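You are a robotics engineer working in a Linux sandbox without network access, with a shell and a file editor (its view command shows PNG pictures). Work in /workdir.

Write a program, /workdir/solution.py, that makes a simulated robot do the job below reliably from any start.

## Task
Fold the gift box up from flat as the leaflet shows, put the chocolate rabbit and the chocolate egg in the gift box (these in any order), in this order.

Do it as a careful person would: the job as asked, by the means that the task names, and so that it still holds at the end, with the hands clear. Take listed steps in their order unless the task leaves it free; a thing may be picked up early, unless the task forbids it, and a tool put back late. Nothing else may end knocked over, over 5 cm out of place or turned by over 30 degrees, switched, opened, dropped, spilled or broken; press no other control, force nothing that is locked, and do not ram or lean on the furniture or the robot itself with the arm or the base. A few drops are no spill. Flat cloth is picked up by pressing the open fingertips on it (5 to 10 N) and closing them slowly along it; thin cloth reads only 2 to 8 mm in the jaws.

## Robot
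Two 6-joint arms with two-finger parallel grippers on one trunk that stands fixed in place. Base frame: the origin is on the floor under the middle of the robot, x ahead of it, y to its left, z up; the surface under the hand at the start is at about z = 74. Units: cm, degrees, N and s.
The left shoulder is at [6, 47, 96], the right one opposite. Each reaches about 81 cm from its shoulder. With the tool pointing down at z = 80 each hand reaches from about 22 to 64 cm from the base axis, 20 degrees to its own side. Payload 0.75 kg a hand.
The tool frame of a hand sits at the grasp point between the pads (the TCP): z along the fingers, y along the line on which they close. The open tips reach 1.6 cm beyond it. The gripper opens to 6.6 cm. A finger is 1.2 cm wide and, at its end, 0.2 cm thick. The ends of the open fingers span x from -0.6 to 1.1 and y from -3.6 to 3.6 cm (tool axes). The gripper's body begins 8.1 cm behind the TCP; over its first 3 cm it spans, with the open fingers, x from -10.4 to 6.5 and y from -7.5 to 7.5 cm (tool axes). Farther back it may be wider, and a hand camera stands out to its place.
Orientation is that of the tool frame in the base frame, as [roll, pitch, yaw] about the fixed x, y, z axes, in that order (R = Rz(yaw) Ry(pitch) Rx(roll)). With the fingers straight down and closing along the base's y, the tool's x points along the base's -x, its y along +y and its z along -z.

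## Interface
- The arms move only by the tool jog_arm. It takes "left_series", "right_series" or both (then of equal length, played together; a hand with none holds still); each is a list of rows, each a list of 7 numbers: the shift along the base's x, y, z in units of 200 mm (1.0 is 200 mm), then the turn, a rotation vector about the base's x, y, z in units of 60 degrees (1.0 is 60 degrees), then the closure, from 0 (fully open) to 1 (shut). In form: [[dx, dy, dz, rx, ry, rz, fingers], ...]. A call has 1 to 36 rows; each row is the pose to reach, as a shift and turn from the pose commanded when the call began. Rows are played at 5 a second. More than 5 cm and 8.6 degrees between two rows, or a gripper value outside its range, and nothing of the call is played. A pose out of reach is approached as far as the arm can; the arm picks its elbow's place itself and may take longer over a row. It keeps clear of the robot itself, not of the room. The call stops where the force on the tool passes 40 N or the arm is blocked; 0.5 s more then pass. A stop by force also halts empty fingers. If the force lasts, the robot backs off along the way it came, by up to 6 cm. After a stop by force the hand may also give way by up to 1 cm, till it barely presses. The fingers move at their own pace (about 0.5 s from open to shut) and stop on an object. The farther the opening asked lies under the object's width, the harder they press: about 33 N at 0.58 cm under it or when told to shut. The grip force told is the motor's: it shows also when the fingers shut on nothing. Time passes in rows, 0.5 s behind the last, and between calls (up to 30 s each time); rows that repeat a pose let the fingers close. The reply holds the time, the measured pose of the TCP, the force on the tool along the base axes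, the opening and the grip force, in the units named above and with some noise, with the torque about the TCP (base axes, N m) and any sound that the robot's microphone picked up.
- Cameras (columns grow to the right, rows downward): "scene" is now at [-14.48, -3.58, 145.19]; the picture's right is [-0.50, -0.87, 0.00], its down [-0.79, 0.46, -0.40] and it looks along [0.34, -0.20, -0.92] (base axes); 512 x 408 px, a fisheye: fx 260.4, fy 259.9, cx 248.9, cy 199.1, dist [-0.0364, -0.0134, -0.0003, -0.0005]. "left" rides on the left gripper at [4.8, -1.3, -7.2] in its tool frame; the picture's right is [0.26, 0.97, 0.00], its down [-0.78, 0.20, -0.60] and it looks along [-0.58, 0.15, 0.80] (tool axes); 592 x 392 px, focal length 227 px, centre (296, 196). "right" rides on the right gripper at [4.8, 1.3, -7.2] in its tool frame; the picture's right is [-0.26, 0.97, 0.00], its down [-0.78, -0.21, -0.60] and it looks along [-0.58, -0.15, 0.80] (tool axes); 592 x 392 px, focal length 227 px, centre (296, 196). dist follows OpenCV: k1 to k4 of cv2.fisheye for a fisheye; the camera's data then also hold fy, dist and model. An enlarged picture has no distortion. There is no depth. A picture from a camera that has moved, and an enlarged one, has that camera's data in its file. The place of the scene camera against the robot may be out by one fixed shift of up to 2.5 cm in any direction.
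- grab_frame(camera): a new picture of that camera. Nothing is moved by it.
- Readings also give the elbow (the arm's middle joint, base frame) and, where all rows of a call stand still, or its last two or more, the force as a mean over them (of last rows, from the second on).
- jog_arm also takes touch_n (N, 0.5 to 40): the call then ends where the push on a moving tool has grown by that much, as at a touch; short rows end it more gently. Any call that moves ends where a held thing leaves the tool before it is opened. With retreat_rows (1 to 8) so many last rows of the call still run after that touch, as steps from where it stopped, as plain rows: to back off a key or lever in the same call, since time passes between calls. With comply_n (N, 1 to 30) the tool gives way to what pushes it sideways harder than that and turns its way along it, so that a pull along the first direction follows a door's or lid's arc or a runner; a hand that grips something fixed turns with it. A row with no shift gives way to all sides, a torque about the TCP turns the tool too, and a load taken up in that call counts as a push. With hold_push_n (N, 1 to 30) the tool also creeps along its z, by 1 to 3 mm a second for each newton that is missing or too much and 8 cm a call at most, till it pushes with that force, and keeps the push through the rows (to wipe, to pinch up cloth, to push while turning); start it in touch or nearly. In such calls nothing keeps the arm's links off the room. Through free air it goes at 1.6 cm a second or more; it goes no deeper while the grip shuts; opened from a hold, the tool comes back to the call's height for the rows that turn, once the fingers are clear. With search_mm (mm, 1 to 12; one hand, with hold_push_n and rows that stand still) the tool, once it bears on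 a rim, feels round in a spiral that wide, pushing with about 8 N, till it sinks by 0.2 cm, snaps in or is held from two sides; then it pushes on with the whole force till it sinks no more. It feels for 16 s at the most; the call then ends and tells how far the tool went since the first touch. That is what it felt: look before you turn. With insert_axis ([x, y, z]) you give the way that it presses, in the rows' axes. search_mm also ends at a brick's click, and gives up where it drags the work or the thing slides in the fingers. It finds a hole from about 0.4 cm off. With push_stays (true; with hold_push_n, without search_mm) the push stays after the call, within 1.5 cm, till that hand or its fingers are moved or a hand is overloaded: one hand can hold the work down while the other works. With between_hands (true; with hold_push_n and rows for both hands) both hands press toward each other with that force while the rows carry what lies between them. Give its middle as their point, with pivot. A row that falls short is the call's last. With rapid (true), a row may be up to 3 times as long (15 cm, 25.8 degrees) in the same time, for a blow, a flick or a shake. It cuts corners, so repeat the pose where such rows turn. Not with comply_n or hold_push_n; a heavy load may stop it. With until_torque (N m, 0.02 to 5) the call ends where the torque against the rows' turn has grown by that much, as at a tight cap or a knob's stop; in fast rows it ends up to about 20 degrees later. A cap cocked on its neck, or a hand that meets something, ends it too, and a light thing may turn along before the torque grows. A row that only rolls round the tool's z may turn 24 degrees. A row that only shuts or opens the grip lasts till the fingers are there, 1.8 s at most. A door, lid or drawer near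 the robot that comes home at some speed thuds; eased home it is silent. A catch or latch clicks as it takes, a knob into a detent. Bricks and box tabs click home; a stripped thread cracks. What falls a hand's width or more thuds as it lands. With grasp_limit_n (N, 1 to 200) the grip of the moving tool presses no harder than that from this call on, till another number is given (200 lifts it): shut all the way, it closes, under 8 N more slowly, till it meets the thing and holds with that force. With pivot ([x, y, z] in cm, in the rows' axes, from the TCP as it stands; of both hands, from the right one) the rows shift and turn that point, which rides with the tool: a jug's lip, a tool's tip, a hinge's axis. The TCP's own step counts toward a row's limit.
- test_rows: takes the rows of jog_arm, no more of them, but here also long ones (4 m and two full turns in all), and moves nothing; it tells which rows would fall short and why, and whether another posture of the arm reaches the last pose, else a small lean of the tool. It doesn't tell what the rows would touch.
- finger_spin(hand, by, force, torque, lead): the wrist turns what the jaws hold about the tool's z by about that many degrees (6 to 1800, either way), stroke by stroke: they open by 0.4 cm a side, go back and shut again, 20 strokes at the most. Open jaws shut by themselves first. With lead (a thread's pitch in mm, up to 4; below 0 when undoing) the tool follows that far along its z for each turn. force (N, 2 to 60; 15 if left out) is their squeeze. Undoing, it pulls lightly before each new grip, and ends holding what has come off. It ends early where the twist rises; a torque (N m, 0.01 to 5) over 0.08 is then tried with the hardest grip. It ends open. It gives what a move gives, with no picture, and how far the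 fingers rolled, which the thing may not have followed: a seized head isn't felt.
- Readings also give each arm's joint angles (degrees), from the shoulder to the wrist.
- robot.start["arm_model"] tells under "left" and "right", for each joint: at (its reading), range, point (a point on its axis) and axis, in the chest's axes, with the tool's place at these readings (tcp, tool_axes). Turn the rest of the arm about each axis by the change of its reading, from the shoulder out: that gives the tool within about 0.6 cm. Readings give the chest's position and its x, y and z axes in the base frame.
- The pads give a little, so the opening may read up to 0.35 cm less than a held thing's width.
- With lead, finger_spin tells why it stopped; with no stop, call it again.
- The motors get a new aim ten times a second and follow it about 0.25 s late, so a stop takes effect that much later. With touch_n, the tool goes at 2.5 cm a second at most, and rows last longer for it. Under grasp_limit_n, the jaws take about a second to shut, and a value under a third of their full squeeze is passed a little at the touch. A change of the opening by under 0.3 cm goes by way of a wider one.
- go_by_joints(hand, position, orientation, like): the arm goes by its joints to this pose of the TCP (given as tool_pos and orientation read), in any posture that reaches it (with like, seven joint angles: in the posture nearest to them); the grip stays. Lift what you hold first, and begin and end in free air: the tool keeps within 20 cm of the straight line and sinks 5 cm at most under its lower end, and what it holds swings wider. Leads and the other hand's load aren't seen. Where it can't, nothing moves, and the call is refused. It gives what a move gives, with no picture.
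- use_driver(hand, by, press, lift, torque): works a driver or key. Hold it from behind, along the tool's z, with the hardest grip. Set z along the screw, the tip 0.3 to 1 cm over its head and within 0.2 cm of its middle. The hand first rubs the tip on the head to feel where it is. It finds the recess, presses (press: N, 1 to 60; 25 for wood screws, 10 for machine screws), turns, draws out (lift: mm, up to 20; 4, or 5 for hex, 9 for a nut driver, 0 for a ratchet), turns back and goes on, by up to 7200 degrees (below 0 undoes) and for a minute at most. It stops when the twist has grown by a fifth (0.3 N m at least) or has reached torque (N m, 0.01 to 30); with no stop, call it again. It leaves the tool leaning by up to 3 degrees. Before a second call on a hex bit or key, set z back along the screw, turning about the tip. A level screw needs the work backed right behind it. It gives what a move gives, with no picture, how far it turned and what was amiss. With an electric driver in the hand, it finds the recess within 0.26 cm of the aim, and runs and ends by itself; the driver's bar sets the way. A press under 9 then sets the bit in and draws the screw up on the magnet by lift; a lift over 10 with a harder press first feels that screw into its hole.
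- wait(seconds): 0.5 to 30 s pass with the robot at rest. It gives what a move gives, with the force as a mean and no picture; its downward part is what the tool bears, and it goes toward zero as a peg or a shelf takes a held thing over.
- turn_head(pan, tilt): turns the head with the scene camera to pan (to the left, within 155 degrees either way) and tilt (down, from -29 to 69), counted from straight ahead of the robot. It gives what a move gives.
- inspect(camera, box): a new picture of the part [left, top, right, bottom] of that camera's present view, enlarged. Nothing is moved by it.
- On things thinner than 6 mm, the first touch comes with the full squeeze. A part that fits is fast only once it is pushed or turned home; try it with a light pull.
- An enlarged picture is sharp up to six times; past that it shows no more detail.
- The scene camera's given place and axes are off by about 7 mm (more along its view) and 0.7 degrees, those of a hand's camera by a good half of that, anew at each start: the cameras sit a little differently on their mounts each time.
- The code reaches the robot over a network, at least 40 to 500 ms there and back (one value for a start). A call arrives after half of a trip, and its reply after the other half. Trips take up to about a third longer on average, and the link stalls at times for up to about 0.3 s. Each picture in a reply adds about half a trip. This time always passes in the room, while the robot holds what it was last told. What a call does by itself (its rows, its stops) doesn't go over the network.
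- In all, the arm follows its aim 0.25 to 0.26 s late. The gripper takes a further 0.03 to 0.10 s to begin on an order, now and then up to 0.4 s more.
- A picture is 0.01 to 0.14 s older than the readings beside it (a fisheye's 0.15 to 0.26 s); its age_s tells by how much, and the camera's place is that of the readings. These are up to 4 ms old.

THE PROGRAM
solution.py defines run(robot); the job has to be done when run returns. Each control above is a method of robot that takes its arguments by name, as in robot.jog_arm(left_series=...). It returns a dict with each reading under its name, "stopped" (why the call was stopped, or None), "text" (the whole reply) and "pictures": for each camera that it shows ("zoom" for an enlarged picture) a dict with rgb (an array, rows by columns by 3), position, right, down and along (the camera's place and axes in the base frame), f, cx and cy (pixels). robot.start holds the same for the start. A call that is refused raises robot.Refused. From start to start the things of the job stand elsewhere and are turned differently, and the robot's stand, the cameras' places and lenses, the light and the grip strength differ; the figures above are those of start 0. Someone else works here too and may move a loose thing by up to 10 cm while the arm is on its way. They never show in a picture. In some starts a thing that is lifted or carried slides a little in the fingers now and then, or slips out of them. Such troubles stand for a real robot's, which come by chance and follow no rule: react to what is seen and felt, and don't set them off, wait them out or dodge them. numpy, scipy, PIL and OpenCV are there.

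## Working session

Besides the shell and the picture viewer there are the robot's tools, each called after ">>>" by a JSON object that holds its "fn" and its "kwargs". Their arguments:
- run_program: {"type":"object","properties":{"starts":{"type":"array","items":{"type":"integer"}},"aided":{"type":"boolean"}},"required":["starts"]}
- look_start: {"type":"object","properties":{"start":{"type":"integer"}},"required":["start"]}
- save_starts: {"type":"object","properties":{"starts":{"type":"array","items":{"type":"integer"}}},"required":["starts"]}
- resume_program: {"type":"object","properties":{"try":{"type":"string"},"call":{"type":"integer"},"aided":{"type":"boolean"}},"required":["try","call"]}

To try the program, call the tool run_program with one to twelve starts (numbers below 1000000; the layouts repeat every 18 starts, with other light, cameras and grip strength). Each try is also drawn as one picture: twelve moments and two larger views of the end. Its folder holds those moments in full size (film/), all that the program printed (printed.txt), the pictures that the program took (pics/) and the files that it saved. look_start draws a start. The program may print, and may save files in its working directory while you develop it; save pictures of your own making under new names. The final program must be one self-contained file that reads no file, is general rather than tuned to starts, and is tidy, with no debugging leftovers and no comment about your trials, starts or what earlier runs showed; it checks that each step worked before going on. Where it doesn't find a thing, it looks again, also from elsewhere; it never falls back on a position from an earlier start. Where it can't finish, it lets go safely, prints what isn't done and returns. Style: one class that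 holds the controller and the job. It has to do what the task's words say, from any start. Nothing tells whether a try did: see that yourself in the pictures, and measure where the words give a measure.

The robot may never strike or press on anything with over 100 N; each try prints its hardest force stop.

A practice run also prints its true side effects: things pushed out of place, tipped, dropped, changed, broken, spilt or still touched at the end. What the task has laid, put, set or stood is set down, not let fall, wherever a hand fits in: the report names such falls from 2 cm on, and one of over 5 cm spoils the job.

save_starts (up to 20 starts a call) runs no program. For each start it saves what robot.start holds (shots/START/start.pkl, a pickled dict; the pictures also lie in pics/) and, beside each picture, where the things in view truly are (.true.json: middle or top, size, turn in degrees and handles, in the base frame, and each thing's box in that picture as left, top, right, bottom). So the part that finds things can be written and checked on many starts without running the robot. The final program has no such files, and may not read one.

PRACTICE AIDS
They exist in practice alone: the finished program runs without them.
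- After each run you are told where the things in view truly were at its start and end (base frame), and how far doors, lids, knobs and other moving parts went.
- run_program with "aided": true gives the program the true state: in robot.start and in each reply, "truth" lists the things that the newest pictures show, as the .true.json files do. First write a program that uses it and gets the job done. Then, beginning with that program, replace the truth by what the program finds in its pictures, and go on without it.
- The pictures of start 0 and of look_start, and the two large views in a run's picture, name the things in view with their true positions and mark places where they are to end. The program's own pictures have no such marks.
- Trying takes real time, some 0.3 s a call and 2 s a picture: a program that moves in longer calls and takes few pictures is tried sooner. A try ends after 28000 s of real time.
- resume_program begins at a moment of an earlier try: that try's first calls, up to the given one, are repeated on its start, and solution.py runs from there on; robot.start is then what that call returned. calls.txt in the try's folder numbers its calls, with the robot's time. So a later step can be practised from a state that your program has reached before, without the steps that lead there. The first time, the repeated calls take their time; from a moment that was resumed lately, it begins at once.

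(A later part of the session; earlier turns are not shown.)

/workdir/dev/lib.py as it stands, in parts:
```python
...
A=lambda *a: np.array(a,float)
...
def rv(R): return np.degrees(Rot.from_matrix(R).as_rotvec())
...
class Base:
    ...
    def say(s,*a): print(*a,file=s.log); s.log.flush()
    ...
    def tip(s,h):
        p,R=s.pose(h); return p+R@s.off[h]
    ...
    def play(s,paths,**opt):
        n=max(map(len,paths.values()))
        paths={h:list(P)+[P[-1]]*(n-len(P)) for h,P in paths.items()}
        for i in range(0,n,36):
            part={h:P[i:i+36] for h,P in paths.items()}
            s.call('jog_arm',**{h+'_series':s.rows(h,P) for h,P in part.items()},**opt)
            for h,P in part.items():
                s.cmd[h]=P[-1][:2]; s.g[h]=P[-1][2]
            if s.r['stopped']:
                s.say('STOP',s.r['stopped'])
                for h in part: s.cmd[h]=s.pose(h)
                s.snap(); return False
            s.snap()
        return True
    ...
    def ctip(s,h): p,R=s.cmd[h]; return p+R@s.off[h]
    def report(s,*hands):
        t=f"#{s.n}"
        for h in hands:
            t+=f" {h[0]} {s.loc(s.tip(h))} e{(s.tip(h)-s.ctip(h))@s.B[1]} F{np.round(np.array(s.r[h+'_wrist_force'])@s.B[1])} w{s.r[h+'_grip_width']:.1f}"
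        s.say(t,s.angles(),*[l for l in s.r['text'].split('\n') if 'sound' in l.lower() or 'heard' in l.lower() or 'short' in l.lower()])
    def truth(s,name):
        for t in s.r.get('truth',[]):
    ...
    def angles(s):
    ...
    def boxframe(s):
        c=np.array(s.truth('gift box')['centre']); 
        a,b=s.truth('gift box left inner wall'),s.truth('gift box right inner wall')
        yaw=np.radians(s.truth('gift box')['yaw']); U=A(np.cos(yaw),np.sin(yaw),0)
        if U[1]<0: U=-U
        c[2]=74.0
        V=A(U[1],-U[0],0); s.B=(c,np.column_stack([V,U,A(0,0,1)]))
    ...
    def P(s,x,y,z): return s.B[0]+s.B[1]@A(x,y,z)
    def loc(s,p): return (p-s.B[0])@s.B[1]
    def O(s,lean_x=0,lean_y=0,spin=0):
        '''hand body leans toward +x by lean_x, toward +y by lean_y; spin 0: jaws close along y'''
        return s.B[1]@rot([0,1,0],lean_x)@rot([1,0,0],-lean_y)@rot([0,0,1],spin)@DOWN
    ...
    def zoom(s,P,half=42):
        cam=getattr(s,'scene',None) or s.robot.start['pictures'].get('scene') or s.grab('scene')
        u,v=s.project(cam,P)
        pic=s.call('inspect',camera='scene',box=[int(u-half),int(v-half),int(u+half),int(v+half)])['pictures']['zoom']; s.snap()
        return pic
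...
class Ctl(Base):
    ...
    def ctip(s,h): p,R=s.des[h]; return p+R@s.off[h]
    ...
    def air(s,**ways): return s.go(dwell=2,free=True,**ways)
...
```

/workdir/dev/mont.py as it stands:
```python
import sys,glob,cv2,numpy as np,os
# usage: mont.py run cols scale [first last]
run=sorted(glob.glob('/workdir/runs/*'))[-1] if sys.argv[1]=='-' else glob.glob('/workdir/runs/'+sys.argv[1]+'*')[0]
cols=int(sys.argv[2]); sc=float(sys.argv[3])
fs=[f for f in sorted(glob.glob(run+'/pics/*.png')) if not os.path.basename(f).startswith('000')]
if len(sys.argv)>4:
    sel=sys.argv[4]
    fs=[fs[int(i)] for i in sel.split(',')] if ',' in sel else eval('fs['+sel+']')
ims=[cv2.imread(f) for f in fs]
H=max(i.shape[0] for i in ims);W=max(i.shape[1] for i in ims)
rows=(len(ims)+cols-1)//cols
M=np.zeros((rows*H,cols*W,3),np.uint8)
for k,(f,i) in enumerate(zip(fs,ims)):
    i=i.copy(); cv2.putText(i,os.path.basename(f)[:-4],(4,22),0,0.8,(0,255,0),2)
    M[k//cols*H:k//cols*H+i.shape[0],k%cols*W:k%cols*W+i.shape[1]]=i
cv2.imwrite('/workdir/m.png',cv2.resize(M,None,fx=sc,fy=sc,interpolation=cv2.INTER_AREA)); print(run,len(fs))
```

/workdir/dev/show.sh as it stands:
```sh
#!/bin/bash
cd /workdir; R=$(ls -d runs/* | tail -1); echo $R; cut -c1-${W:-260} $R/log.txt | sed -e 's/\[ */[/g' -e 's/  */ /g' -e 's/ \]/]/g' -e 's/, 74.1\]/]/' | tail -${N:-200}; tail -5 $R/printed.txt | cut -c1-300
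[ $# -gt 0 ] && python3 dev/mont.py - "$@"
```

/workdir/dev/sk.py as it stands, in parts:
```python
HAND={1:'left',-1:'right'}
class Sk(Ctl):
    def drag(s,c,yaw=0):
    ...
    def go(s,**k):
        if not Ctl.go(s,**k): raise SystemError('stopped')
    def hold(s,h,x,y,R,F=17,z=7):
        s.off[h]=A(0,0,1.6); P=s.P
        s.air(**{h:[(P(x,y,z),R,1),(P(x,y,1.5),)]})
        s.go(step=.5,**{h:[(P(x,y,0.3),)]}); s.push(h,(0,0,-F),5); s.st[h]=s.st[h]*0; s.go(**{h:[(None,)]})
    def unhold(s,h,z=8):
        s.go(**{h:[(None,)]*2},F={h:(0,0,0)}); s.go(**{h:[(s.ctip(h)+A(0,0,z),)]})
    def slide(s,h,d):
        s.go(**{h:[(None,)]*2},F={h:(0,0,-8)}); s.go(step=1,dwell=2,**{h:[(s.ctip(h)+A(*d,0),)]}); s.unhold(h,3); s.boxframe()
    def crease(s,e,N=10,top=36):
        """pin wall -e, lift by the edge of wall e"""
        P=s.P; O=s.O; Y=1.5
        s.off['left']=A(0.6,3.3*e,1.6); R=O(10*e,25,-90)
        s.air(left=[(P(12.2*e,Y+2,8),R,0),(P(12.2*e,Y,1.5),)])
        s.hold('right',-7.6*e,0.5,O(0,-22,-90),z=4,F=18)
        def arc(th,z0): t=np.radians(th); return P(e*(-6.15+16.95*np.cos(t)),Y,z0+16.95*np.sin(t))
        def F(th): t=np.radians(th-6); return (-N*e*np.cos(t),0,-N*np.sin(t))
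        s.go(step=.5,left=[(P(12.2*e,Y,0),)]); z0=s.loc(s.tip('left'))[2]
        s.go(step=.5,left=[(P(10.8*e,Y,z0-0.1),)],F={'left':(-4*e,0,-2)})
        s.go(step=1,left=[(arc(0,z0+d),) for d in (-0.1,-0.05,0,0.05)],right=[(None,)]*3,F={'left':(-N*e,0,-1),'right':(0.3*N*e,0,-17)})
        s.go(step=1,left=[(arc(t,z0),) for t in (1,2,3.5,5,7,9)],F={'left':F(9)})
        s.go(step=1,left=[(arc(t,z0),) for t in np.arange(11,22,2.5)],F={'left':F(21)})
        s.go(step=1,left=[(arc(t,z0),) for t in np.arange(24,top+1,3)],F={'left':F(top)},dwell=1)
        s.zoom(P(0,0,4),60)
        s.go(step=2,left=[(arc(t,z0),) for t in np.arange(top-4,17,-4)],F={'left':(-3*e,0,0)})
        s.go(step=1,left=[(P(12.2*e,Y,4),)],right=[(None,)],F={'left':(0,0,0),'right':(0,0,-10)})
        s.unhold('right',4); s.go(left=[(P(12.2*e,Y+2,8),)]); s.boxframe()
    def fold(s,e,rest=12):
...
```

```bash
cd /workdir; cat dev/top.py; python3 dev/top.py; ls -la m*.png
```

```text
import pickle,json,glob,numpy as np,cv2,sys
def proj(cam,P):
    d=P-np.array(cam['position']); x,y,z=d@np.array(cam['right']),d@np.array(cam['down']),d@np.array(cam['along'])
    r=np.hypot(x,y); th=np.arctan2(r,z); k=cam['dist']; td=th*(1+k[0]*th**2+k[1]*th**4+k[2]*th**6+k[3]*th**8)
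    return cam['cx']+cam['f']*td*x/r,cam['cy']+cam['fy']*td*y/r
S=3.6; ims=[]
for n in range(18):
    st=pickle.load(open(f'shots/{n}/start.pkl','rb')); cam=st['pictures']['scene']
    X,Y=np.meshgrid(80-np.arange(int(70*S))/S,55-np.arange(int(110*S))/S,indexing='ij')
    u,v=proj(cam,np.dstack([X,Y,np.full_like(X,74)]))
    im=cv2.remap(cam['rgb'][:,:,::-1].copy(),u.astype('f4'),v.astype('f4'),cv2.INTER_CUBIC)
    px=lambda x,y:(int((55-y)*S),int((80-x)*S))
    T={t['name']:t for t in json.load(open(glob.glob(f'shots/{n}/pics/*scene.true.json')[0]))['things']}
    for x in (20,30,40,50,60): cv2.line(im,px(x,55),px(x,52),(0,255,0),1); cv2.putText(im,str(x),px(x,51),0,.35,(0,255,0))
    cv2.rectangle(im,px(36+11,19.4),px(36-11,-19.4),(0,0,255),1)
    o=f'{n}'
    for k in ('gift box','chocolate rabbit','chocolate egg'):
        if k in T: cv2.circle(im,px(*T[k]['centre'][:2]),3,(255,0,255),-1); o+=f" {T[k]['centre'][:2]} {T[k]['yaw']}"
    print(o); cv2.putText(im,str(n),(30,20),0,.7,(0,255,0),2); ims.append(im)
ims+=[ims[0]*0]*2
cv2.imwrite('m.png',np.vstack([np.hstack(ims[i:i+4]) for i in range(0,20,4)]))
0 [39.7, -4.1] -96.0 [58.6, 19.6] 77.0 [34.7, -43.0] 110.0
1 [39.6, 1.8] 60.0 [37.4, 25.4] 37.0 [33.3, -31.7] 71.0
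2 [33.8, 4.1] 114.0 [46.3, 24.8] -32.0 [31.7, -37.2] -152.0
3 [45.9, 3.8] -70.0 [54.0, 38.2] -67.0 [36.2, -21.5] -137.0
4 [32.4, -12.6] -84.0 [29.6, 19.2] 104.0 [32.8, -35.3] -23.0
5 [41.2, -9.0] 87.0 [46.2, 23.3] 114.0 [31.0, -27.6] 93.0
6 [45.7, -3.2] -76.0 [53.3, 25.8] 38.0 [43.3, -30.4] -151.0
7 [37.8, 1.4] -105.0 [35.1, 25.2] 94.0 [36.0, -30.3] -23.0
8 [36.4, -4.1] 53.0 [59.9, 17.3] -30.0 [49.3, -38.0] -99.0
9 [39.5, -16.0] 85.0 [39.0, 18.4] 144.0 [59.6, -42.6] -170.0
10 [38.2, -5.5] -82.0 [43.1, 25.9] 82.0 [37.1, -33.2] 15.0
11 [36.3, -4.0] 93.0 [30.2, 28.7] -92.0 [33.7, -31.8] -149.0
12 [31.0, -7.8] 45.0 [37.8, 23.1] -14.0 [22.0, -33.0] -137.0
13 [38.3, -1.2] -69.0 [45.8, 30.7] -167.0 [47.4, -25.8] 107.0
14 [43.8, -4.4] 83.0 [27.4, 16.7] 79.0 [37.5, -36.8] -167.0
15 [39.2, -5.1] -104.0 [32.7, 19.0] 143.0 [31.1, -34.5] 109.0
16 [30.4, -0.4] -113.0 [38.9, 23.1] -56.0 [47.8, -29.1] 99.0
17 [36.3, 0.4] -71.0 [39.2, 32.3] 11.0 [33.7, -41.1] 172.0
-rw-r--r-- 1 agent agent 2398420 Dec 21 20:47 m.png
-rw-r--r-- 1 agent agent 2492501 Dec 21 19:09 m0.png
-rw-r--r-- 1 agent agent 2588235 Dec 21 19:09 m1.png
```

View /workdir/m.png

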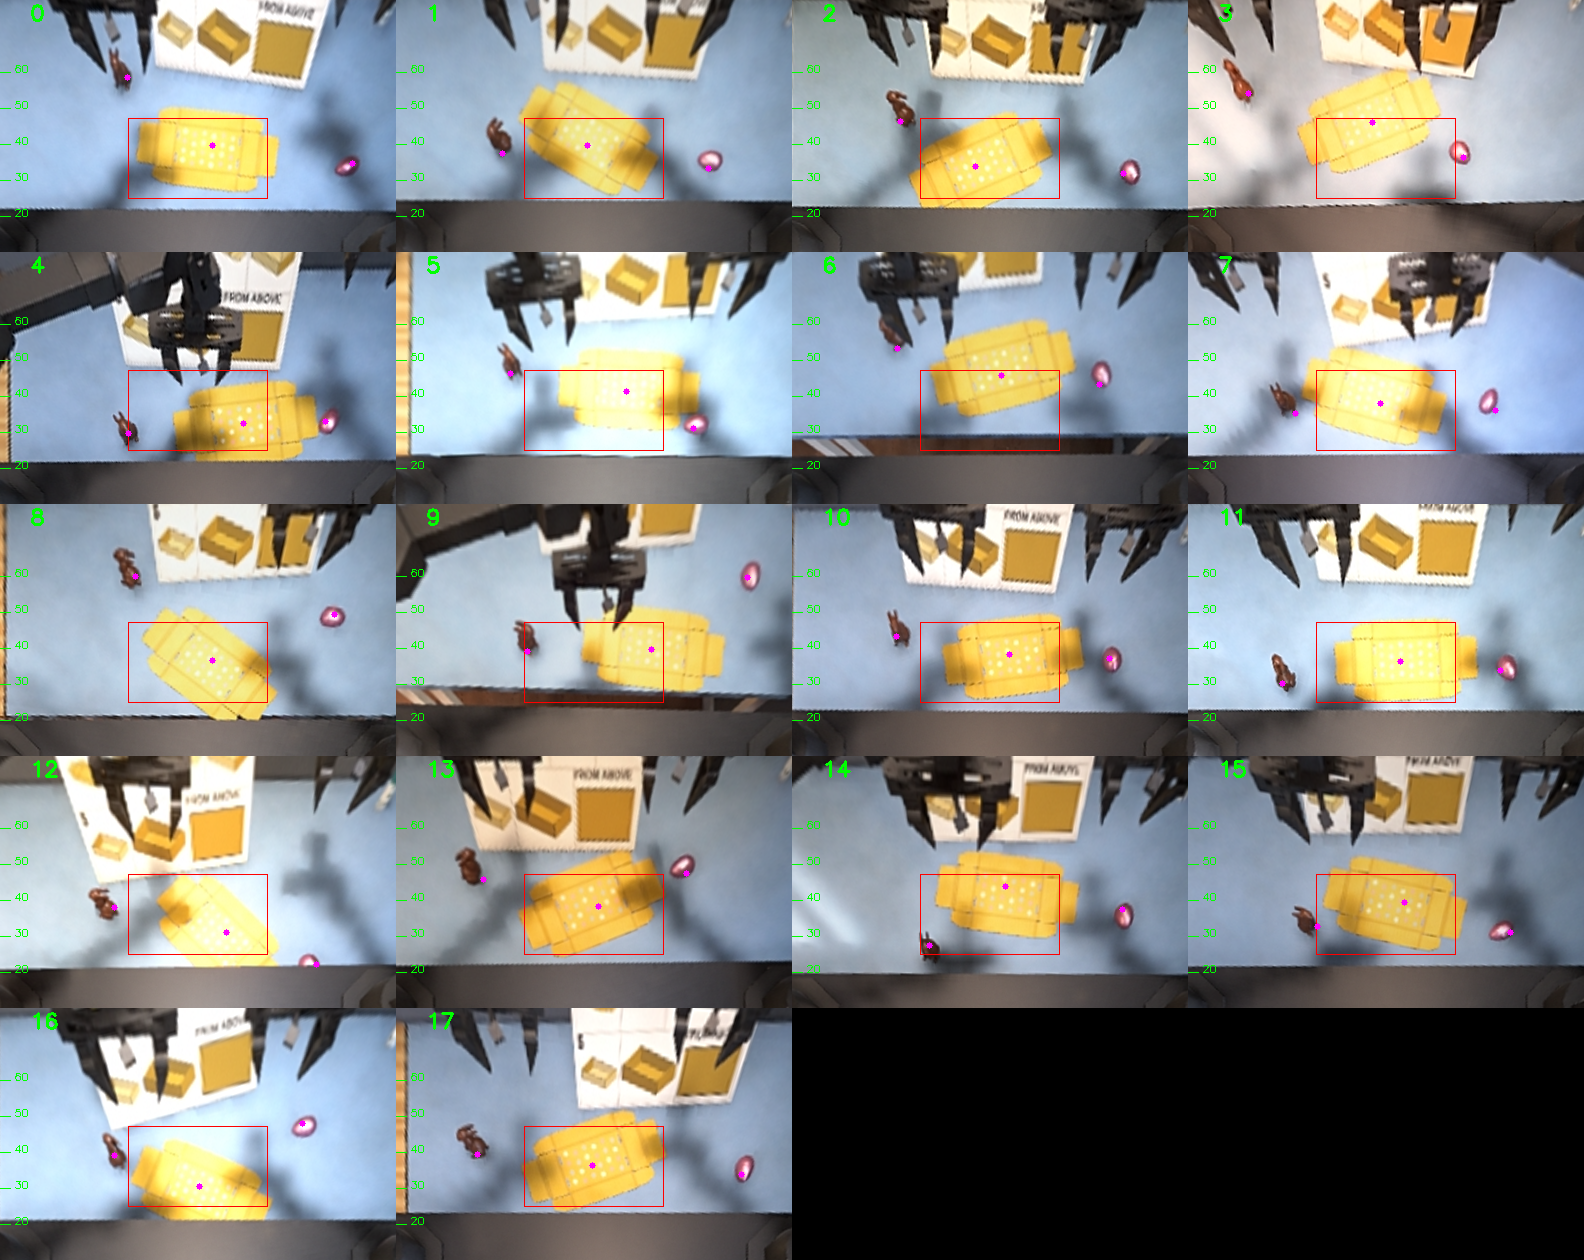

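```bash
cd /workdir; python3 - <<'E'
import re
t=open('dev/lib.py').read()
t=t.replace("""            if s.r['stopped']:
                s.say('STOP',s.r['stopped'])""","""            if s.r['stopped'] or 'short' in s.r['text']:
                s.say('STOP',s.r['stopped'],[l[:200] for l in s.r['text'].split('\\n') if 'short' in l])""")
open('dev/lib.py','w').write(t)
t=open('dev/sk.py').read()
t=t.replace("""    def slide(""","""    def clear(s,y=9,z=10):
        W={}
        for k,h in HAND.items():
            t=s.loc(s.ctip(h)); W[h]=[(s.P(t[0],t[1],max(t[2],7)),),(s.P(t[0]*0.5,k*max(y,k*t[1]),z),)]
        s.go(**W); s.boxframe()
    def slide(""")
open('dev/sk.py','w').write(t)
E
cat > dev/e7.py <<'E'
def run(robot):
    s=Sk(robot,('029',24))
    s.boxframe(); s.clear(); s.crease(-1); s.clear(); s.fold(1); s.clear(); s.fold(-1); s.clear(); s.zoom(s.P(0,0,2))
E
cat dev/lib.py dev/sk.py dev/e7.py > solution.py
```

```text
(no output)
```

>>> {"fn": "resume_program", "kwargs": {"try": "029_start0", "call": 24, "aided": true}}

```text
start 0: the program crashed; ended at 53 s after 2 calls; force stops 0; side effects: none; picture: runs/030_start0/film.png
truly, at the start (base frame, cm): gift box middle [39.7, -4.1, 74.1], turned -96.0 degrees; chocolate rabbit middle [58.6, 19.6, 77.9], turned 77.0 degrees; gift box inside top [40.1, -4.1, 74.3], turned -96.0 degrees; chocolate egg middle [34.7, -43.0, 75.5], turned 110.0 degrees; gift box left front ear middle [32.5, 8.4, 74.1], turned to 0.0 degrees (shut 90.0, open 0.0); gift box left wall top middle [41.2, 10.3, 74.1], turned to 0.0 degrees (shut 90.0, open 0.0); gift box left outer wall middle [40.9, 7.6, 74.1], turned to 0.0 degrees (shut 90.0, open 0.0); gift box left inner wall middle [41.5, 13.0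, 74.1], turned to 0.0 degrees (shut 90.0, open 0.0); gift box right inner wall middle [37.8, -21.1, 74.1], turned to 0.0 degrees (shut 90.0, open 0.0); gift box right wall top middle [38.1, -18.5, 74.1], turned to 0.0 degrees (shut 90.0, open 0.0); gift box front wall middle [31.1, -3.2, 74.1], turned to 0.0 degrees (shut 90.0, open 0.0); gift box right back ear middle [46.8, -16.6, 74.1], turned to 0.0 degrees (shut 90.0, open 0.0); gift box left back ear middle [49.3, 6.7, 74.1], turned to 0.0 degrees (shut 90.0, open 0.0); gift box right outer wall middle [38.4, -15.7, 74.1], turned to 0.0 degrees (shut 90.0, open 0.0); gift box right front ear middle [30.0, -14.8, 74.1], turned to 0.0 degrees (shut 90.0, open 0.0); gift box back wall middle [48.2, -5.0, 74.1], turned to -0.0 degrees (shut 90.0, open 0.0)
truly, at the end (base frame, cm): gift box middle [34.9, 4.9, 74.1], turned -90.0 degrees; chocolate rabbit middle [58.6, 19.6, 77.9], turned 77.0 degrees; gift box inside top [35.3, 4.9, 74.3], turned -90.0 degrees; chocolate egg middle [34.7, -43.0, 75.5], turned 110.0 degrees; gift box front wall middle [26.4, 4.9, 74.6], turned to 10.8 degrees (shut 90.0, open 0.0); gift box left front ear middle [26.6, 16.6, 74.6], turned to 0.2 degrees (shut 90.0, open 0.0); gift box right front ear middle [26.6, -6.8, 74.6], turned to 0.1 degrees (shut 90.0, open 0.0); gift box right outer wall middle [34.9, -6.8, 74.2], turned to 0.7 degrees (shut 90.0, open 0.0); gift box right inner wall middle [34.9, -12.3, 74.3], turned to -0.0 degrees (shut 90.0, open 0.0); gift box left outer wall middle [35.0, 16.7, 74.2], turned to 0.7 degrees (shut 90.0, open 0.0); gift box left wall top middle [35.0, 19.4, 74.2], turned to 0.3 degrees (shut 90.0, open 0.0); gift box right back ear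 middle [43.4, -6.8, 74.2], turned to -0.0 degrees (shut 90.0, open 0.0); gift box left inner wall middle [35.0, 22.1, 74.3], turned to 0.0 degrees (shut 90.0, open 0.0); gift box back wall middle [43.5, 4.9, 74.2], turned to 0.8 degrees (shut 90.0, open 0.0); gift box left back ear middle [43.4, 16.6, 74.2], turned to -0.0 degrees (shut 90.0, open 0.0); leaflet middle [69.3, -11.6, 87.3], turned -99.0 degrees
truly, parts that move: gift box left front ear turns from 90 (shut) to 0 (open) degrees: 0 at the start, 0 to 0.2 on the way, 0.2 at the end; gift box left wall top turns from 90 (shut) to 0 (open) degrees: 0 at the start, 0 to 0.3 on the way, 0.3 at the end; gift box left outer wall turns from 90 (shut) to 0 (open) degrees: 0 at the start, 0 to 2.5 on the way, 0.7 at the end; gift box left inner wall turns from 90 (shut) to 0 (open) degrees: 0 at the start, 0 to 0 on the way, 0 at the end; gift box right inner wall turns from 90 (shut) to 0 (open) degrees: 0 at the start, 0 to 0 on the way, -0 at the end; gift box right wall top turns from 90 (shut) to 0 (open) degrees: 0 at the start, 0 to 0.8 on the way, 0.8 at the end; gift box front wall turns from 90 (shut) to 0 (open) degrees: 0 at the start, 0 to 34.2 on the way, 10.8 at the end; gift box right back ear turns from 90 (shut) to 0 (open) degrees: 0 at the start, 0 to 0.1 on the way, -0 at the end
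Traceback (most recent call last):
  File "solution.py", line 267, in run
    s.boxframe(); s.clear(); s.crease(-1); s.clear(); s.fold(1); s.clear(); s.fold(-1); s.clear(); s.zoom(s.P(0,0,2))
                             ~~~~~~~~^^^^
  File "solution.py", line 236, in crease
    s.air(left=[(P(12.2*e,Y+2,8),R,0),(P(12.2*e,Y,1.5),)])
    ~~~~~^^^^^^^^^^^^^^^^^^^^^^^^^^^^^^^^^^^^^^^^^^^^^^^^^
  File "solution.py", line 198, in air
    def air(s,**ways): return s.go(dwell=2,free=True,**ways)
                              ~~~~^^^^^^^^^^^^^^^^^^^^^^^^^^
  File "solution.py", line 218, in go
    if not Ctl.go(s,**k): raise SystemError('stopped')
                          ^^^^^^^^^^^^^^^^^^^^^^^^^^^^
SystemError: stopped
```

```bash
cd /workdir; dev/show.sh 4 0.6
```

```text
runs/030_start0
#25 l [6.1 9.1 10.] e[-0.1 0.1 -0.] F[15. -11. -5.] w6.6 r [-3.5 -9. 10.4] e[0.2 0. 0.4] F[10. 14. -4.] w0.0 box[34.9, 4.9]-90.0,0 FW=11
STOP None ["left hand out of reach, approached as far as the arm can: row 9 (row 9: the arm would meet the robot's body; short by 1.1 cm and 0.0 degrees)"]
#26 l [-12.2 1.8 2.6] e[0. 0. 0.] F[-7. 10. 7.] w6.6 FW=11 left hand out of reach, approached as far as the arm can: row 9 (row 9: the arm would meet the robot's body; short by 1.1 cm and 0.0 degrees)
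                              ~~~~^^^^^^^^^^^^^^^^^^^^^^^^^^
  File "solution.py", line 218, in go
    if not Ctl.go(s,**k): raise SystemError('stopped')
                          ^^^^^^^^^^^^^^^^^^^^^^^^^^^^
SystemError: stoppedTraceback (most recent call last):
  File "/workdir/dev/mont.py", line 10, in <module>
    H=max(i.shape[0] for i in ims);W=max(i.shape[1] for i in ims)
ValueError: max() iterable argument is empty
```

```bash
cd /workdir
python3 - <<'E'
t=open('dev/sk.py').read()
i=t.index("    def crease(")
t=t[:i]+'''    def crease(s,e,N=9,top=36,up=0):
        """pin wall -e, lift by the edge of wall e"""
        P=s.P; O=s.O; Y=0.8*e; h,o=HAND[e],HAND[-e]
        s.off[h]=A(0.6,3.3,1.6); R=O(10*e,25*e,-90*e); s.off[o]=A(0,0,1.6)
        s.air(**{h:[(P(12.1*e,Y+2*e,8),R,0),(P(12.1*e,Y,1.5),)]})
        s.hold(o,-7.6*e,-Y,O(0,-22*e,-90*e),z=4,F=17)
        def arc(th,z0): t=np.radians(th); return P(e*(-6.15+16.95*np.cos(t)),Y,z0+16.95*np.sin(t))
        def F(th): t=np.radians(th-6); return (-N*e*np.cos(t),0,-N*np.sin(t))
        s.go(step=.5,**{h:[(P(12.1*e,Y,0),)]}); z0=s.loc(s.tip(h))[2]
        s.go(step=.5,**{h:[(P(10.8*e,Y,z0-0.1),)]},F={h:(-4*e,0,-2)})
        s.go(step=1,**{h:[(arc(0,z0+d),) for d in (-0.1,-0.05,0,0.05)],o:[(None,)]*3},F={h:(-N*e,0,-1),o:(0.3*N*e,0,-17)})
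        s.go(step=1,**{h:[(arc(t,z0),) for t in (1,2,3.5,5,7,9)]},F={h:F(9)})
        s.go(step=1,**{h:[(arc(t,z0),) for t in np.arange(11,22,2.5)]},F={h:F(21)})
        s.go(step=1,**{h:[(arc(t,z0),) for t in np.arange(24,top+1,3)]},F={h:F(top)},dwell=1)
        s.zoom(P(0,0,4),60)
        s.go(step=2,**{h:[(arc(t,z0),) for t in np.arange(top-4,17,-4)]},F={h:(-3*e,0,0)})
        s.go(step=1,**{h:[(P(12.1*e,Y,4),)],o:[(None,)]},F={h:(0,0,0),o:(0,0,-10)})
        s.unhold(o,4); s.clear()
    def fold(s,e,rest=12):
        P=s.P; O=s.O; Y=3.0*e; h,o=HAND[e],HAND[-e]
        s.off[h]=A(0.6,3.3,1.6); R=O(11*e,28*e,-90*e)
        s.air(**{h:[(P(12*e,Y+2*e,8),R,0),(P(12*e,Y,1.5),)]})
        s.hold(o,-0.7*e,-1.5*e,O(0,-22*e,-90*e),z=7,F=17)
        def face(th,r=3.1):
            t=np.radians(th); c,n=np.cos(t),np.sin(t); return P(e*(6.15+r*c+0.2*n),Y,0.15+r*n-0.2*c)
        s.go(step=0.6,**{h:[(P(11.8*e,Y,0.2),),(P(10.8*e,Y,0.2),)]})
        s.go(step=0.7,**{h:[(P(e*(6+4.85*np.cos(t)),Y,4.85*np.sin(t)-d),) for t,d in zip(np.radians((15,20)),(0.85,0.9))],o:[(None,)]},F={h:(-6*e,0,1),o:(2*e,0,-17)})
        s.go(step=0.7,**{h:[(P(e*(6+4.85*np.cos(t)),Y,4.85*np.sin(t)-d),) for t,d in zip(np.radians((30,40,50,60,70)),(1.0,1.1,1.2,1.4,1.5))]},F={h:(-4*e,0,0)})
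        s.go(step=0.7,**{h:[(face(t),) for t in range(90,141,10)]},F={h:(-3*e,0,-4)},dwell=3)
        s.zoom(P(0,0,2))
        s.go(step=1,**{h:[(face(t),) for t in range(130,79,-10)]+[(P(9*e,Y,3.5),)],o:[(None,)]},F={h:(0,0,0),o:(0,0,-10)})
        s.go(**{h:[(P(9*e,Y+2*e,8),)]})
        s.unhold(o,7); s.clear()
'''
open('dev/sk.py','w').write(t)
E
cat > dev/e7.py <<'E'
def run(robot):
    s=Sk(robot); s.boxframe()
    s.drag((36.6,4)); s.clear(); s.crease(1); s.crease(-1); s.fold(1); s.fold(-1); s.zoom(s.P(0,0,2))
E
cat dev/lib.py dev/sk.py dev/e7.py > solution.py
```

```text
(no output)
```

>>> {"fn": "run_program", "kwargs": {"starts": [0], "aided": true}}

```text
start 0: the program crashed; ended at 54 s after 25 calls; force stops 0; side effects: none; picture: runs/031_start0/film.png
truly, at the start (base frame, cm): gift box middle [39.7, -4.1, 74.1], turned -96.0 degrees; chocolate rabbit middle [58.6, 19.6, 77.9], turned 77.0 degrees; gift box inside top [40.1, -4.1, 74.3], turned -96.0 degrees; chocolate egg middle [34.7, -43.0, 75.5], turned 110.0 degrees; gift box left front ear middle [32.5, 8.4, 74.1], turned to 0.0 degrees (shut 90.0, open 0.0); gift box left wall top middle [41.2, 10.3, 74.1], turned to 0.0 degrees (shut 90.0, open 0.0); gift box left outer wall middle [40.9, 7.6, 74.1], turned to 0.0 degrees (shut 90.0, open 0.0); gift box left inner wall middle [41.5, 13.0, 74.1], turned to 0.0 degrees (shut 90.0, open 0.0); gift box right inner wall middle [37.8, -21.1, 74.1], turned to 0.0 degrees (shut 90.0, open 0.0); gift box right wall top middle [38.1, -18.5, 74.1], turned to 0.0 degrees (shut 90.0, open 0.0); gift box front wall middle [31.1, -3.2, 74.1], turned to 0.0 degrees (shut 90.0, open 0.0); gift box right back ear middle [46.8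, -16.6, 74.1], turned to 0.0 degrees (shut 90.0, open 0.0); gift box left back ear middle [49.3, 6.7, 74.1], turned to 0.0 degrees (shut 90.0, open 0.0); gift box right outer wall middle [38.4, -15.7, 74.1], turned to 0.0 degrees (shut 90.0, open 0.0); gift box right front ear middle [30.0, -14.8, 74.1], turned to 0.0 degrees (shut 90.0, open 0.0); gift box back wall middle [48.2, -5.0, 74.1], turned to -0.0 degrees (shut 90.0, open 0.0)
truly, at the end (base frame, cm): gift box middle [37.0, 4.2, 74.1], turned -89.0 degrees; chocolate rabbit middle [58.6, 19.6, 77.9], turned 77.0 degrees; gift box inside top [37.4, 4.2, 74.3], turned -89.0 degrees; chocolate egg middle [34.7, -43.0, 75.5], turned 110.0 degrees; gift box left outer wall middle [36.9, 15.9, 74.2], turned to 0.8 degrees (shut 90.0, open 0.0); gift box right front ear middle [28.8, -7.6, 74.6], turned to 0.2 degrees (shut 90.0, open 0.0); gift box front wall middle [28.5, 4.1, 74.6], turned to 10.0 degrees (shut 90.0, open 0.0); gift box left back ear middle [45.3, 15.9, 74.2], turned to -0.0 degrees (shut 90.0, open 0.0); gift box left wall top middle [36.9, 18.6, 74.2], turned to 0.4 degrees (shut 90.0, open 0.0); gift box right outer wall middle [37.1, -7.6, 74.2], turned to 0.8 degrees (shut 90.0, open 0.0); gift box left inner wall middle [36.9, 21.3, 74.3], turned to -0.0 degrees (shut 90.0, open 0.0); gift box right wall top middle [37.2, -10.3, 74.2], turned to 0.9 degrees (shut 90.0, open 0.0); gift box back wall middle [45.6, 4.2, 74.2], turned to 0.6 degrees (shut 90.0, open 0.0); gift box left front ear middle [28.5, 15.8, 74.6], turned to 0.1 degrees (shut 90.0, open 0.0); gift box right inner wall middle [37.2, -13.0, 74.3], turned to -0.0 degrees (shut 90.0, open 0.0); gift box right back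 ear middle [45.6, -7.4, 74.2], turned to -0.0 degrees (shut 90.0, open 0.0)
truly, parts that move: gift box left front ear turns from 90 (shut) to 0 (open) degrees: 0 at the start, 0 to 0.1 on the way, 0.1 at the end; gift box left wall top turns from 90 (shut) to 0 (open) degrees: 0 at the start, 0 to 0.5 on the way, 0.4 at the end; gift box left outer wall turns from 90 (shut) to 0 (open) degrees: 0 at the start, 0 to 1.6 on the way, 0.8 at the end; gift box left inner wall turns from 90 (shut) to 0 (open) degrees: 0 at the start, 0 to 0 on the way, -0 at the end; gift box right inner wall turns from 90 (shut) to 0 (open) degrees: 0 at the start, 0 to 0 on the way, -0 at the end; gift box right wall top turns from 90 (shut) to 0 (open) degrees: 0 at the start, 0 to 1 on the way, 0.9 at the end; gift box front wall turns from 90 (shut) to 0 (open) degrees: 0 at the start, 0 to 33.8 on the way, 10 at the end; gift box right back ear turns from 90 (shut) to 0 (open) degrees: 0 at the start, 0 to 0.1 on the way, -0 at the end
Traceback (most recent call last):
  File "solution.py", line 267, in run
    s.drag((36.6,4)); s.clear(); s.crease(1); s.crease(-1); s.fold(1); s.fold(-1); s.zoom(s.P(0,0,2))
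                                              ~~~~~~~~^^^^
  File "solution.py", line 236, in crease
    s.air(**{h:[(P(12.1*e,Y+2*e,8),R,0),(P(12.1*e,Y,1.5),)]})
    ~~~~~^^^^^^^^^^^^^^^^^^^^^^^^^^^^^^^^^^^^^^^^^^^^^^^^^^^^
  File "solution.py", line 198, in air
    def air(s,**ways): return s.go(dwell=2,free=True,**ways)
                              ~~~~^^^^^^^^^^^^^^^^^^^^^^^^^^
  File "solution.py", line 218, in go
    if not Ctl.go(s,**k): raise SystemError('stopped')
                          ^^^^^^^^^^^^^^^^^^^^^^^^^^^^
SystemError: stopped
```

```bash
cd /workdir; dev/show.sh 3 0.6
```

```text
runs/031_start0
#1 l [-0. 11.9 1.4] e[-0. 0.2 -0.1] F[2. -1. 6.] w0.0 r [-0.2 -11.8 1.4] e[-0.2 -0.1 -0.1] F[4. 2. 5.] w0.0 box[39.7, -4.1]-96.0,0
#2 l [-0.1 11.8 0.3] e[-0.1 0.1 0.] F[-9. 6. 5.] w0.0 r [-0.2 -11.8 0.4] e[-0.2 -0.1 0.1] F[-7. -7. 11.] w0.0 box[39.7, -3.9]-96.0,0
#3 l [-0. 11.8 0.2] e[-0. 0.1 -0.1] F[7. -5. 17.] w0.0 r [-0.2 -11.7 0.4] e[-0.2 -0. 0.1] F[-3. -3. 17.] w0.0 box[39.8, -3.9]-96.0,0
#4 l [-5.3 19.4 0.3] e[-0.2 0. -0.] F[13. -9. -2.] w0.0 r [-1.9 -4.5 0.4] e[0.8 -0.6 0.1] F[-5. -16. 16.] w0.0 box[37.5, 3.5]-89.0,0
#5 l [-5.3 19.4 0.3] e[-0.1 0.1 0.] F[12. -8. -8.] w0.0 r [-2.3 -4.1 0.5] e[0.4 -0.2 0.2] F[-4. -9. 10.] w0.0 box[37.3, 3.9, 74.2]-90.0,0
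#6 l [-5.1 19.4 4.3] e[0. 0.1 0.] F[-1. -0. -11.] w0.0 r [-2.6 -3.9 4.4] e[0.1 -0. 0.1] F[-0. -2. -8.] w0.0 box[37.1, 4.0, 74.2]-90.0,0
#7 l [-0.2 11.7 10.] e[0.1 0. 0.] F[-2. -0. -10.] w0.0 r [-0.1 -11.8 10.1] e[0.1 -0.1 0.1] F[-3. -2. -9.] w0.0 
#8 l [12.2 0.8 1.7] e[0.1 -0. 0.2] F[-13. 11. 6.] w6.6 
#9 r [-7.7 -1. 1.3] e[-0.1 -0.2 -0.2] F[-3. -8. 6.] w0.0 
#10 r [-7.6 -0.8 0.5] e[-0. 0. 0.2] F[-8. -16. 8.] w0.0 box[37.2, 4.1]-91.0,0
#11 r [-7.6 -0.8 0.4] e[-0. 0. 0.1] F[4. 5. 22.] w0.0 box[37.2, 4.1, 74.2]-91.0,0
#12 r [-7.6 -0.8 0.4] e[-0. 0. 0.1] F[-2. -1. 15.] w0.0 
#13 l [12.1 0.7 0.2] e[0. -0.1 0.2] F[-14. 14. 6.] w6.6 
#14 l [10.9 1. 0.1] e[0.1 0.2 0.] F[25. -14. -8.] w6.6 box[37.1, 4.2, 74.2]-90.0,0
#15 l [10.7 1.1 0.1] e[-0.1 0.3 -0.2] F[20. -6. -8.] w6.6 r [-7.8 -0.8 0.4] e[-0.2 -0. 0.1] F[2. 10. 17.] w0.0 box[37.0, 4.2, 74.2]-90.0,0
#16 l [10.5 1.2 2.7] e[-0.1 0.4 -0.2] F[26. -12. -8.] w6.6 box[36.9, 4.2, 75.0]-90.0,8 BW=2 FW=8
#17 l [9.6 1.1 6.1] e[-0. 0.3 -0.2] F[20. -7. -6.] w6.6 box[36.6, 4.2, 76.2]-89.0,19 BW=5 FW=19 ROW=2
#18 l [7.6 1.1 10.1] e[-0. 0.3 -0.1] F[24. -11. 0.] w6.6 box[35.9, 4.2, 77.6]-89.0,34 BW=5 FW=34 LOW=2 ROW=2
#20 l [9.3 0.5 6.] e[-0.5 -0.3 0.] F[-17. 13. 4.] w6.6 box[36.9, 4.2, 74.9]-89.0,7 FW=7
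#21 l [12.1 0.9 4.1] e[-0. 0.1 0.1] F[-20. 15. 3.] w6.6 r [-7.8 -0.8 0.5] e[-0.2 -0. 0.2] F[2. 7. 8.] w0.0 FW=8
#22 r [-7.8 -0.8 0.5] e[-0.2 0. 0.2] F[-2. -2. -2.] w0.0 box[37.0, 4.3, 75.0]-89.0,8 FW=8
#23 r [-7.6 -0.7 4.6] e[-0. 0.1 0.3] F[-2. -3. -9.] w0.0 box[37.0, 4.2]-89.0,0 FW=10
#24 l [6.1 8.9 10.] e[0. -0.1 0.] F[16. -11. -4.] w6.6 r [-3.6 -9. 10.4] e[0.2 -0. 0.4] F[11. 14. -5.] w0.0 FW=10
STOP None ['right hand out of reach, approached as far as the arm can: row 9 (row 9: joint 6 at its end (1 is at the shoulder); short by 0.3 cm and 3.0 degrees)']
#25 r [-3.5 -7.1 9.7] e[0. 0. 0.] F[-6. -10. 2.] w6.5 FW=10 right hand out of reach, approached as far as the arm can: row 9 (row 9: joint 6 at its end (1 is at the shoulder); short by 0.3 cm and 3.0 degrees)
                              ~~~~^^^^^^^^^^^^^^^^^^^^^^^^^^
  File "solution.py", line 218, in go
    if not Ctl.go(s,**k): raise SystemError('stopped')
                          ^^^^^^^^^^^^^^^^^^^^^^^^^^^^
SystemError: stopped
/workdir/runs/031_start0 1
```

```bash
cd /workdir; python3 - <<'E'
t=open('dev/sk.py').read()
t=t.replace("""    def slide(""","""    def turn(s,R,y=10,z=11):
        '''both hands apart, to new orientations by way of spin 0'''
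        W={}
        for k,h in HAND.items():
            s.off[h]=A(0,0,1.6); p=s.P(0,k*y,z); W[h]=[(p,)]
            if np.linalg.norm(rv(R[h]@s.des[h][1].T))>100: W[h]+=[(p,s.O(0,22*k,0))]
            W[h]+=[(p,R[h])]
        s.go(turn=7,**W)
    def slide(""")
t=t.replace("""        s.off[h]=A(0.6,3.3,1.6); R=O(10*e,25*e,-90*e); s.off[o]=A(0,0,1.6)
""","""        R=O(10*e,25*e,-90*e); s.turn({h:R,o:O(0,-22*e,-90*e)}); s.off[h]=A(0.6,3.3,1.6)
""")
t=t.replace("""        s.off[h]=A(0.6,3.3,1.6); R=O(11*e,28*e,-90*e)
""","""        R=O(11*e,28*e,-90*e); s.turn({h:R,o:O(0,-22*e,-90*e)}); s.off[h]=A(0.6,3.3,1.6)
""")
open('dev/sk.py','w').write(t)
t=open('dev/lib.py').read()
t=t.replace("""        s.say(t,s.angles(),*[l for l in s.r['text'].split('\\n') if 'sound' in l.lower() or 'heard' in l.lower() or 'short' in l.lower()])""","""        s.say(t,s.angles(),*[l for l in s.r['text'].split('\\n') if 'sound' in l.lower() or 'heard' in l.lower()])""")
open('dev/lib.py','w').write(t)
E
cat > dev/e7.py <<'E'
def run(robot):
    s=Sk(robot,('031',24)); s.boxframe()
    try:
        s.crease(-1); s.fold(-1); s.fold(1); s.zoom(s.P(0,0,2))
    except SystemError as e: s.say('ERR',e)
E
cat dev/lib.py dev/sk.py dev/e7.py > solution.py
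```

```text
(no output)
```

>>> {"fn": "resume_program", "kwargs": {"try": "031_start0", "call": 24, "aided": true}}

```text
start 0: the program ran to its end; ended at 157 s after 52 calls; force stops 0; side effects: none; picture: runs/032_start0/film.png
truly, at the start (base frame, cm): gift box middle [39.7, -4.1, 74.1], turned -96.0 degrees; chocolate rabbit middle [58.6, 19.6, 77.9], turned 77.0 degrees; gift box inside top [40.1, -4.1, 74.3], turned -96.0 degrees; chocolate egg middle [34.7, -43.0, 75.5], turned 110.0 degrees; gift box left front ear middle [32.5, 8.4, 74.1], turned to 0.0 degrees (shut 90.0, open 0.0); gift box left wall top middle [41.2, 10.3, 74.1], turned to 0.0 degrees (shut 90.0, open 0.0); gift box left outer wall middle [40.9, 7.6, 74.1], turned to 0.0 degrees (shut 90.0, open 0.0); gift box left inner wall middle [41.5, 13.0, 74.1], turned to 0.0 degrees (shut 90.0, open 0.0); gift box right inner wall middle [37.8, -21.1, 74.1], turned to 0.0 degrees (shut 90.0, open 0.0); gift box right wall top middle [38.1, -18.5, 74.1], turned to 0.0 degrees (shut 90.0, open 0.0); gift box front wall middle [31.1, -3.2, 74.1], turned to 0.0 degrees (shut 90.0, open 0.0); gift box right back ear middle [46.8, -16.6, 74.1], turned to 0.0 degrees (shut 90.0, open 0.0); gift box left back ear middle [49.3, 6.7, 74.1], turned to 0.0 degrees (shut 90.0, open 0.0); gift box right outer wall middle [38.4, -15.7, 74.1], turned to 0.0 degrees (shut 90.0, open 0.0); gift box right front ear middle [30.0, -14.8, 74.1], turned to 0.0 degrees (shut 90.0, open 0.0); gift box back wall middle [48.2, -5.0, 74.1], turned to -0.0 degrees (shut 90.0, open 0.0)
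truly, at the end (base frame, cm): gift box middle [37.0, 4.5, 74.1], turned -87.0 degrees; chocolate rabbit middle [58.6, 19.6, 77.9], turned 77.0 degrees; gift box inside top [37.4, 4.5, 74.3], turned -87.0 degrees; chocolate egg middle [34.7, -43.0, 75.5], turned 110.0 degrees; gift box left back ear middle [43.3, 16.6, 76.3], turned to 0.0 degrees (shut 90.0, open 0.0); gift box right front ear middle [30.8, -7.5, 76.3], turned to -1.3 degrees (shut 90.0, open 0.0); gift box right outer wall middle [37.6, -7.2, 74.2], turned to 0.3 degrees (shut 90.0, open 0.0); gift box right back ear middle [44.6, -6.8, 76.3], turned to 0.0 degrees (shut 90.0, open 0.0); gift box right wall top middle [37.8, -10.0, 74.2], turned to 0.8 degrees (shut 90.0, open 0.0); gift box left outer wall middle [36.4, 16.2, 74.2], turned to 0.3 degrees (shut 90.0, open 0.0); gift box left wall top middle [36.2, 19.0, 74.2], turned to 0.2 degrees (shut 90.0, open 0.0); gift box right inner wall middle [37.9, -12.6, 74.2], turned to -0.0 degrees (shut 90.0, open 0.0); gift box left front ear middle [29.5, 15.8, 76.3], turned to -1.3 degrees (shut 90.0, open 0.0); gift box back wall middle [44.0, 4.9, 76.4], turned to 69.4 degrees (shut 90.0, open 0.0); gift box left inner wall middle [36.1, 21.7, 74.2], turned to -0.0 degrees (shut 90.0, open 0.0); gift box front wall middle [30.1, 4.1, 76.5], turned to 72.3 degrees (shut 90.0, open 0.0)
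truly, parts that move: gift box left front ear turns from 90 (shut) to 0 (open) degrees: 0 at the start, -1.6 to 0.1 on the way, -1.3 at the end; gift box left wall top turns from 90 (shut) to 0 (open) degrees: 0 at the start, 0 to 0.3 on the way, 0.2 at the end; gift box left outer wall turns from 90 (shut) to 0 (open) degrees: 0 at the start, 0 to 1.9 on the way, 0.3 at the end; gift box left inner wall turns from 90 (shut) to 0 (open) degrees: 0 at the start, 0 to 0 on the way, -0 at the end; gift box right inner wall turns from 90 (shut) to 0 (open) degrees: 0 at the start, 0 to 0 on the way, -0 at the end; gift box right wall top turns from 90 (shut) to 0 (open) degrees: 0 at the start, 0 to 1 on the way, 0.8 at the end; gift box front wall turns from 90 (shut) to 0 (open) degrees: 0 at the start, 0 to 135.1 on the way, 72.3 at the end; gift box right back ear turns from 90 (shut) to 0 (open) degrees: 0 at the start, 0 to 0.1 on the way, 0 at the end
```

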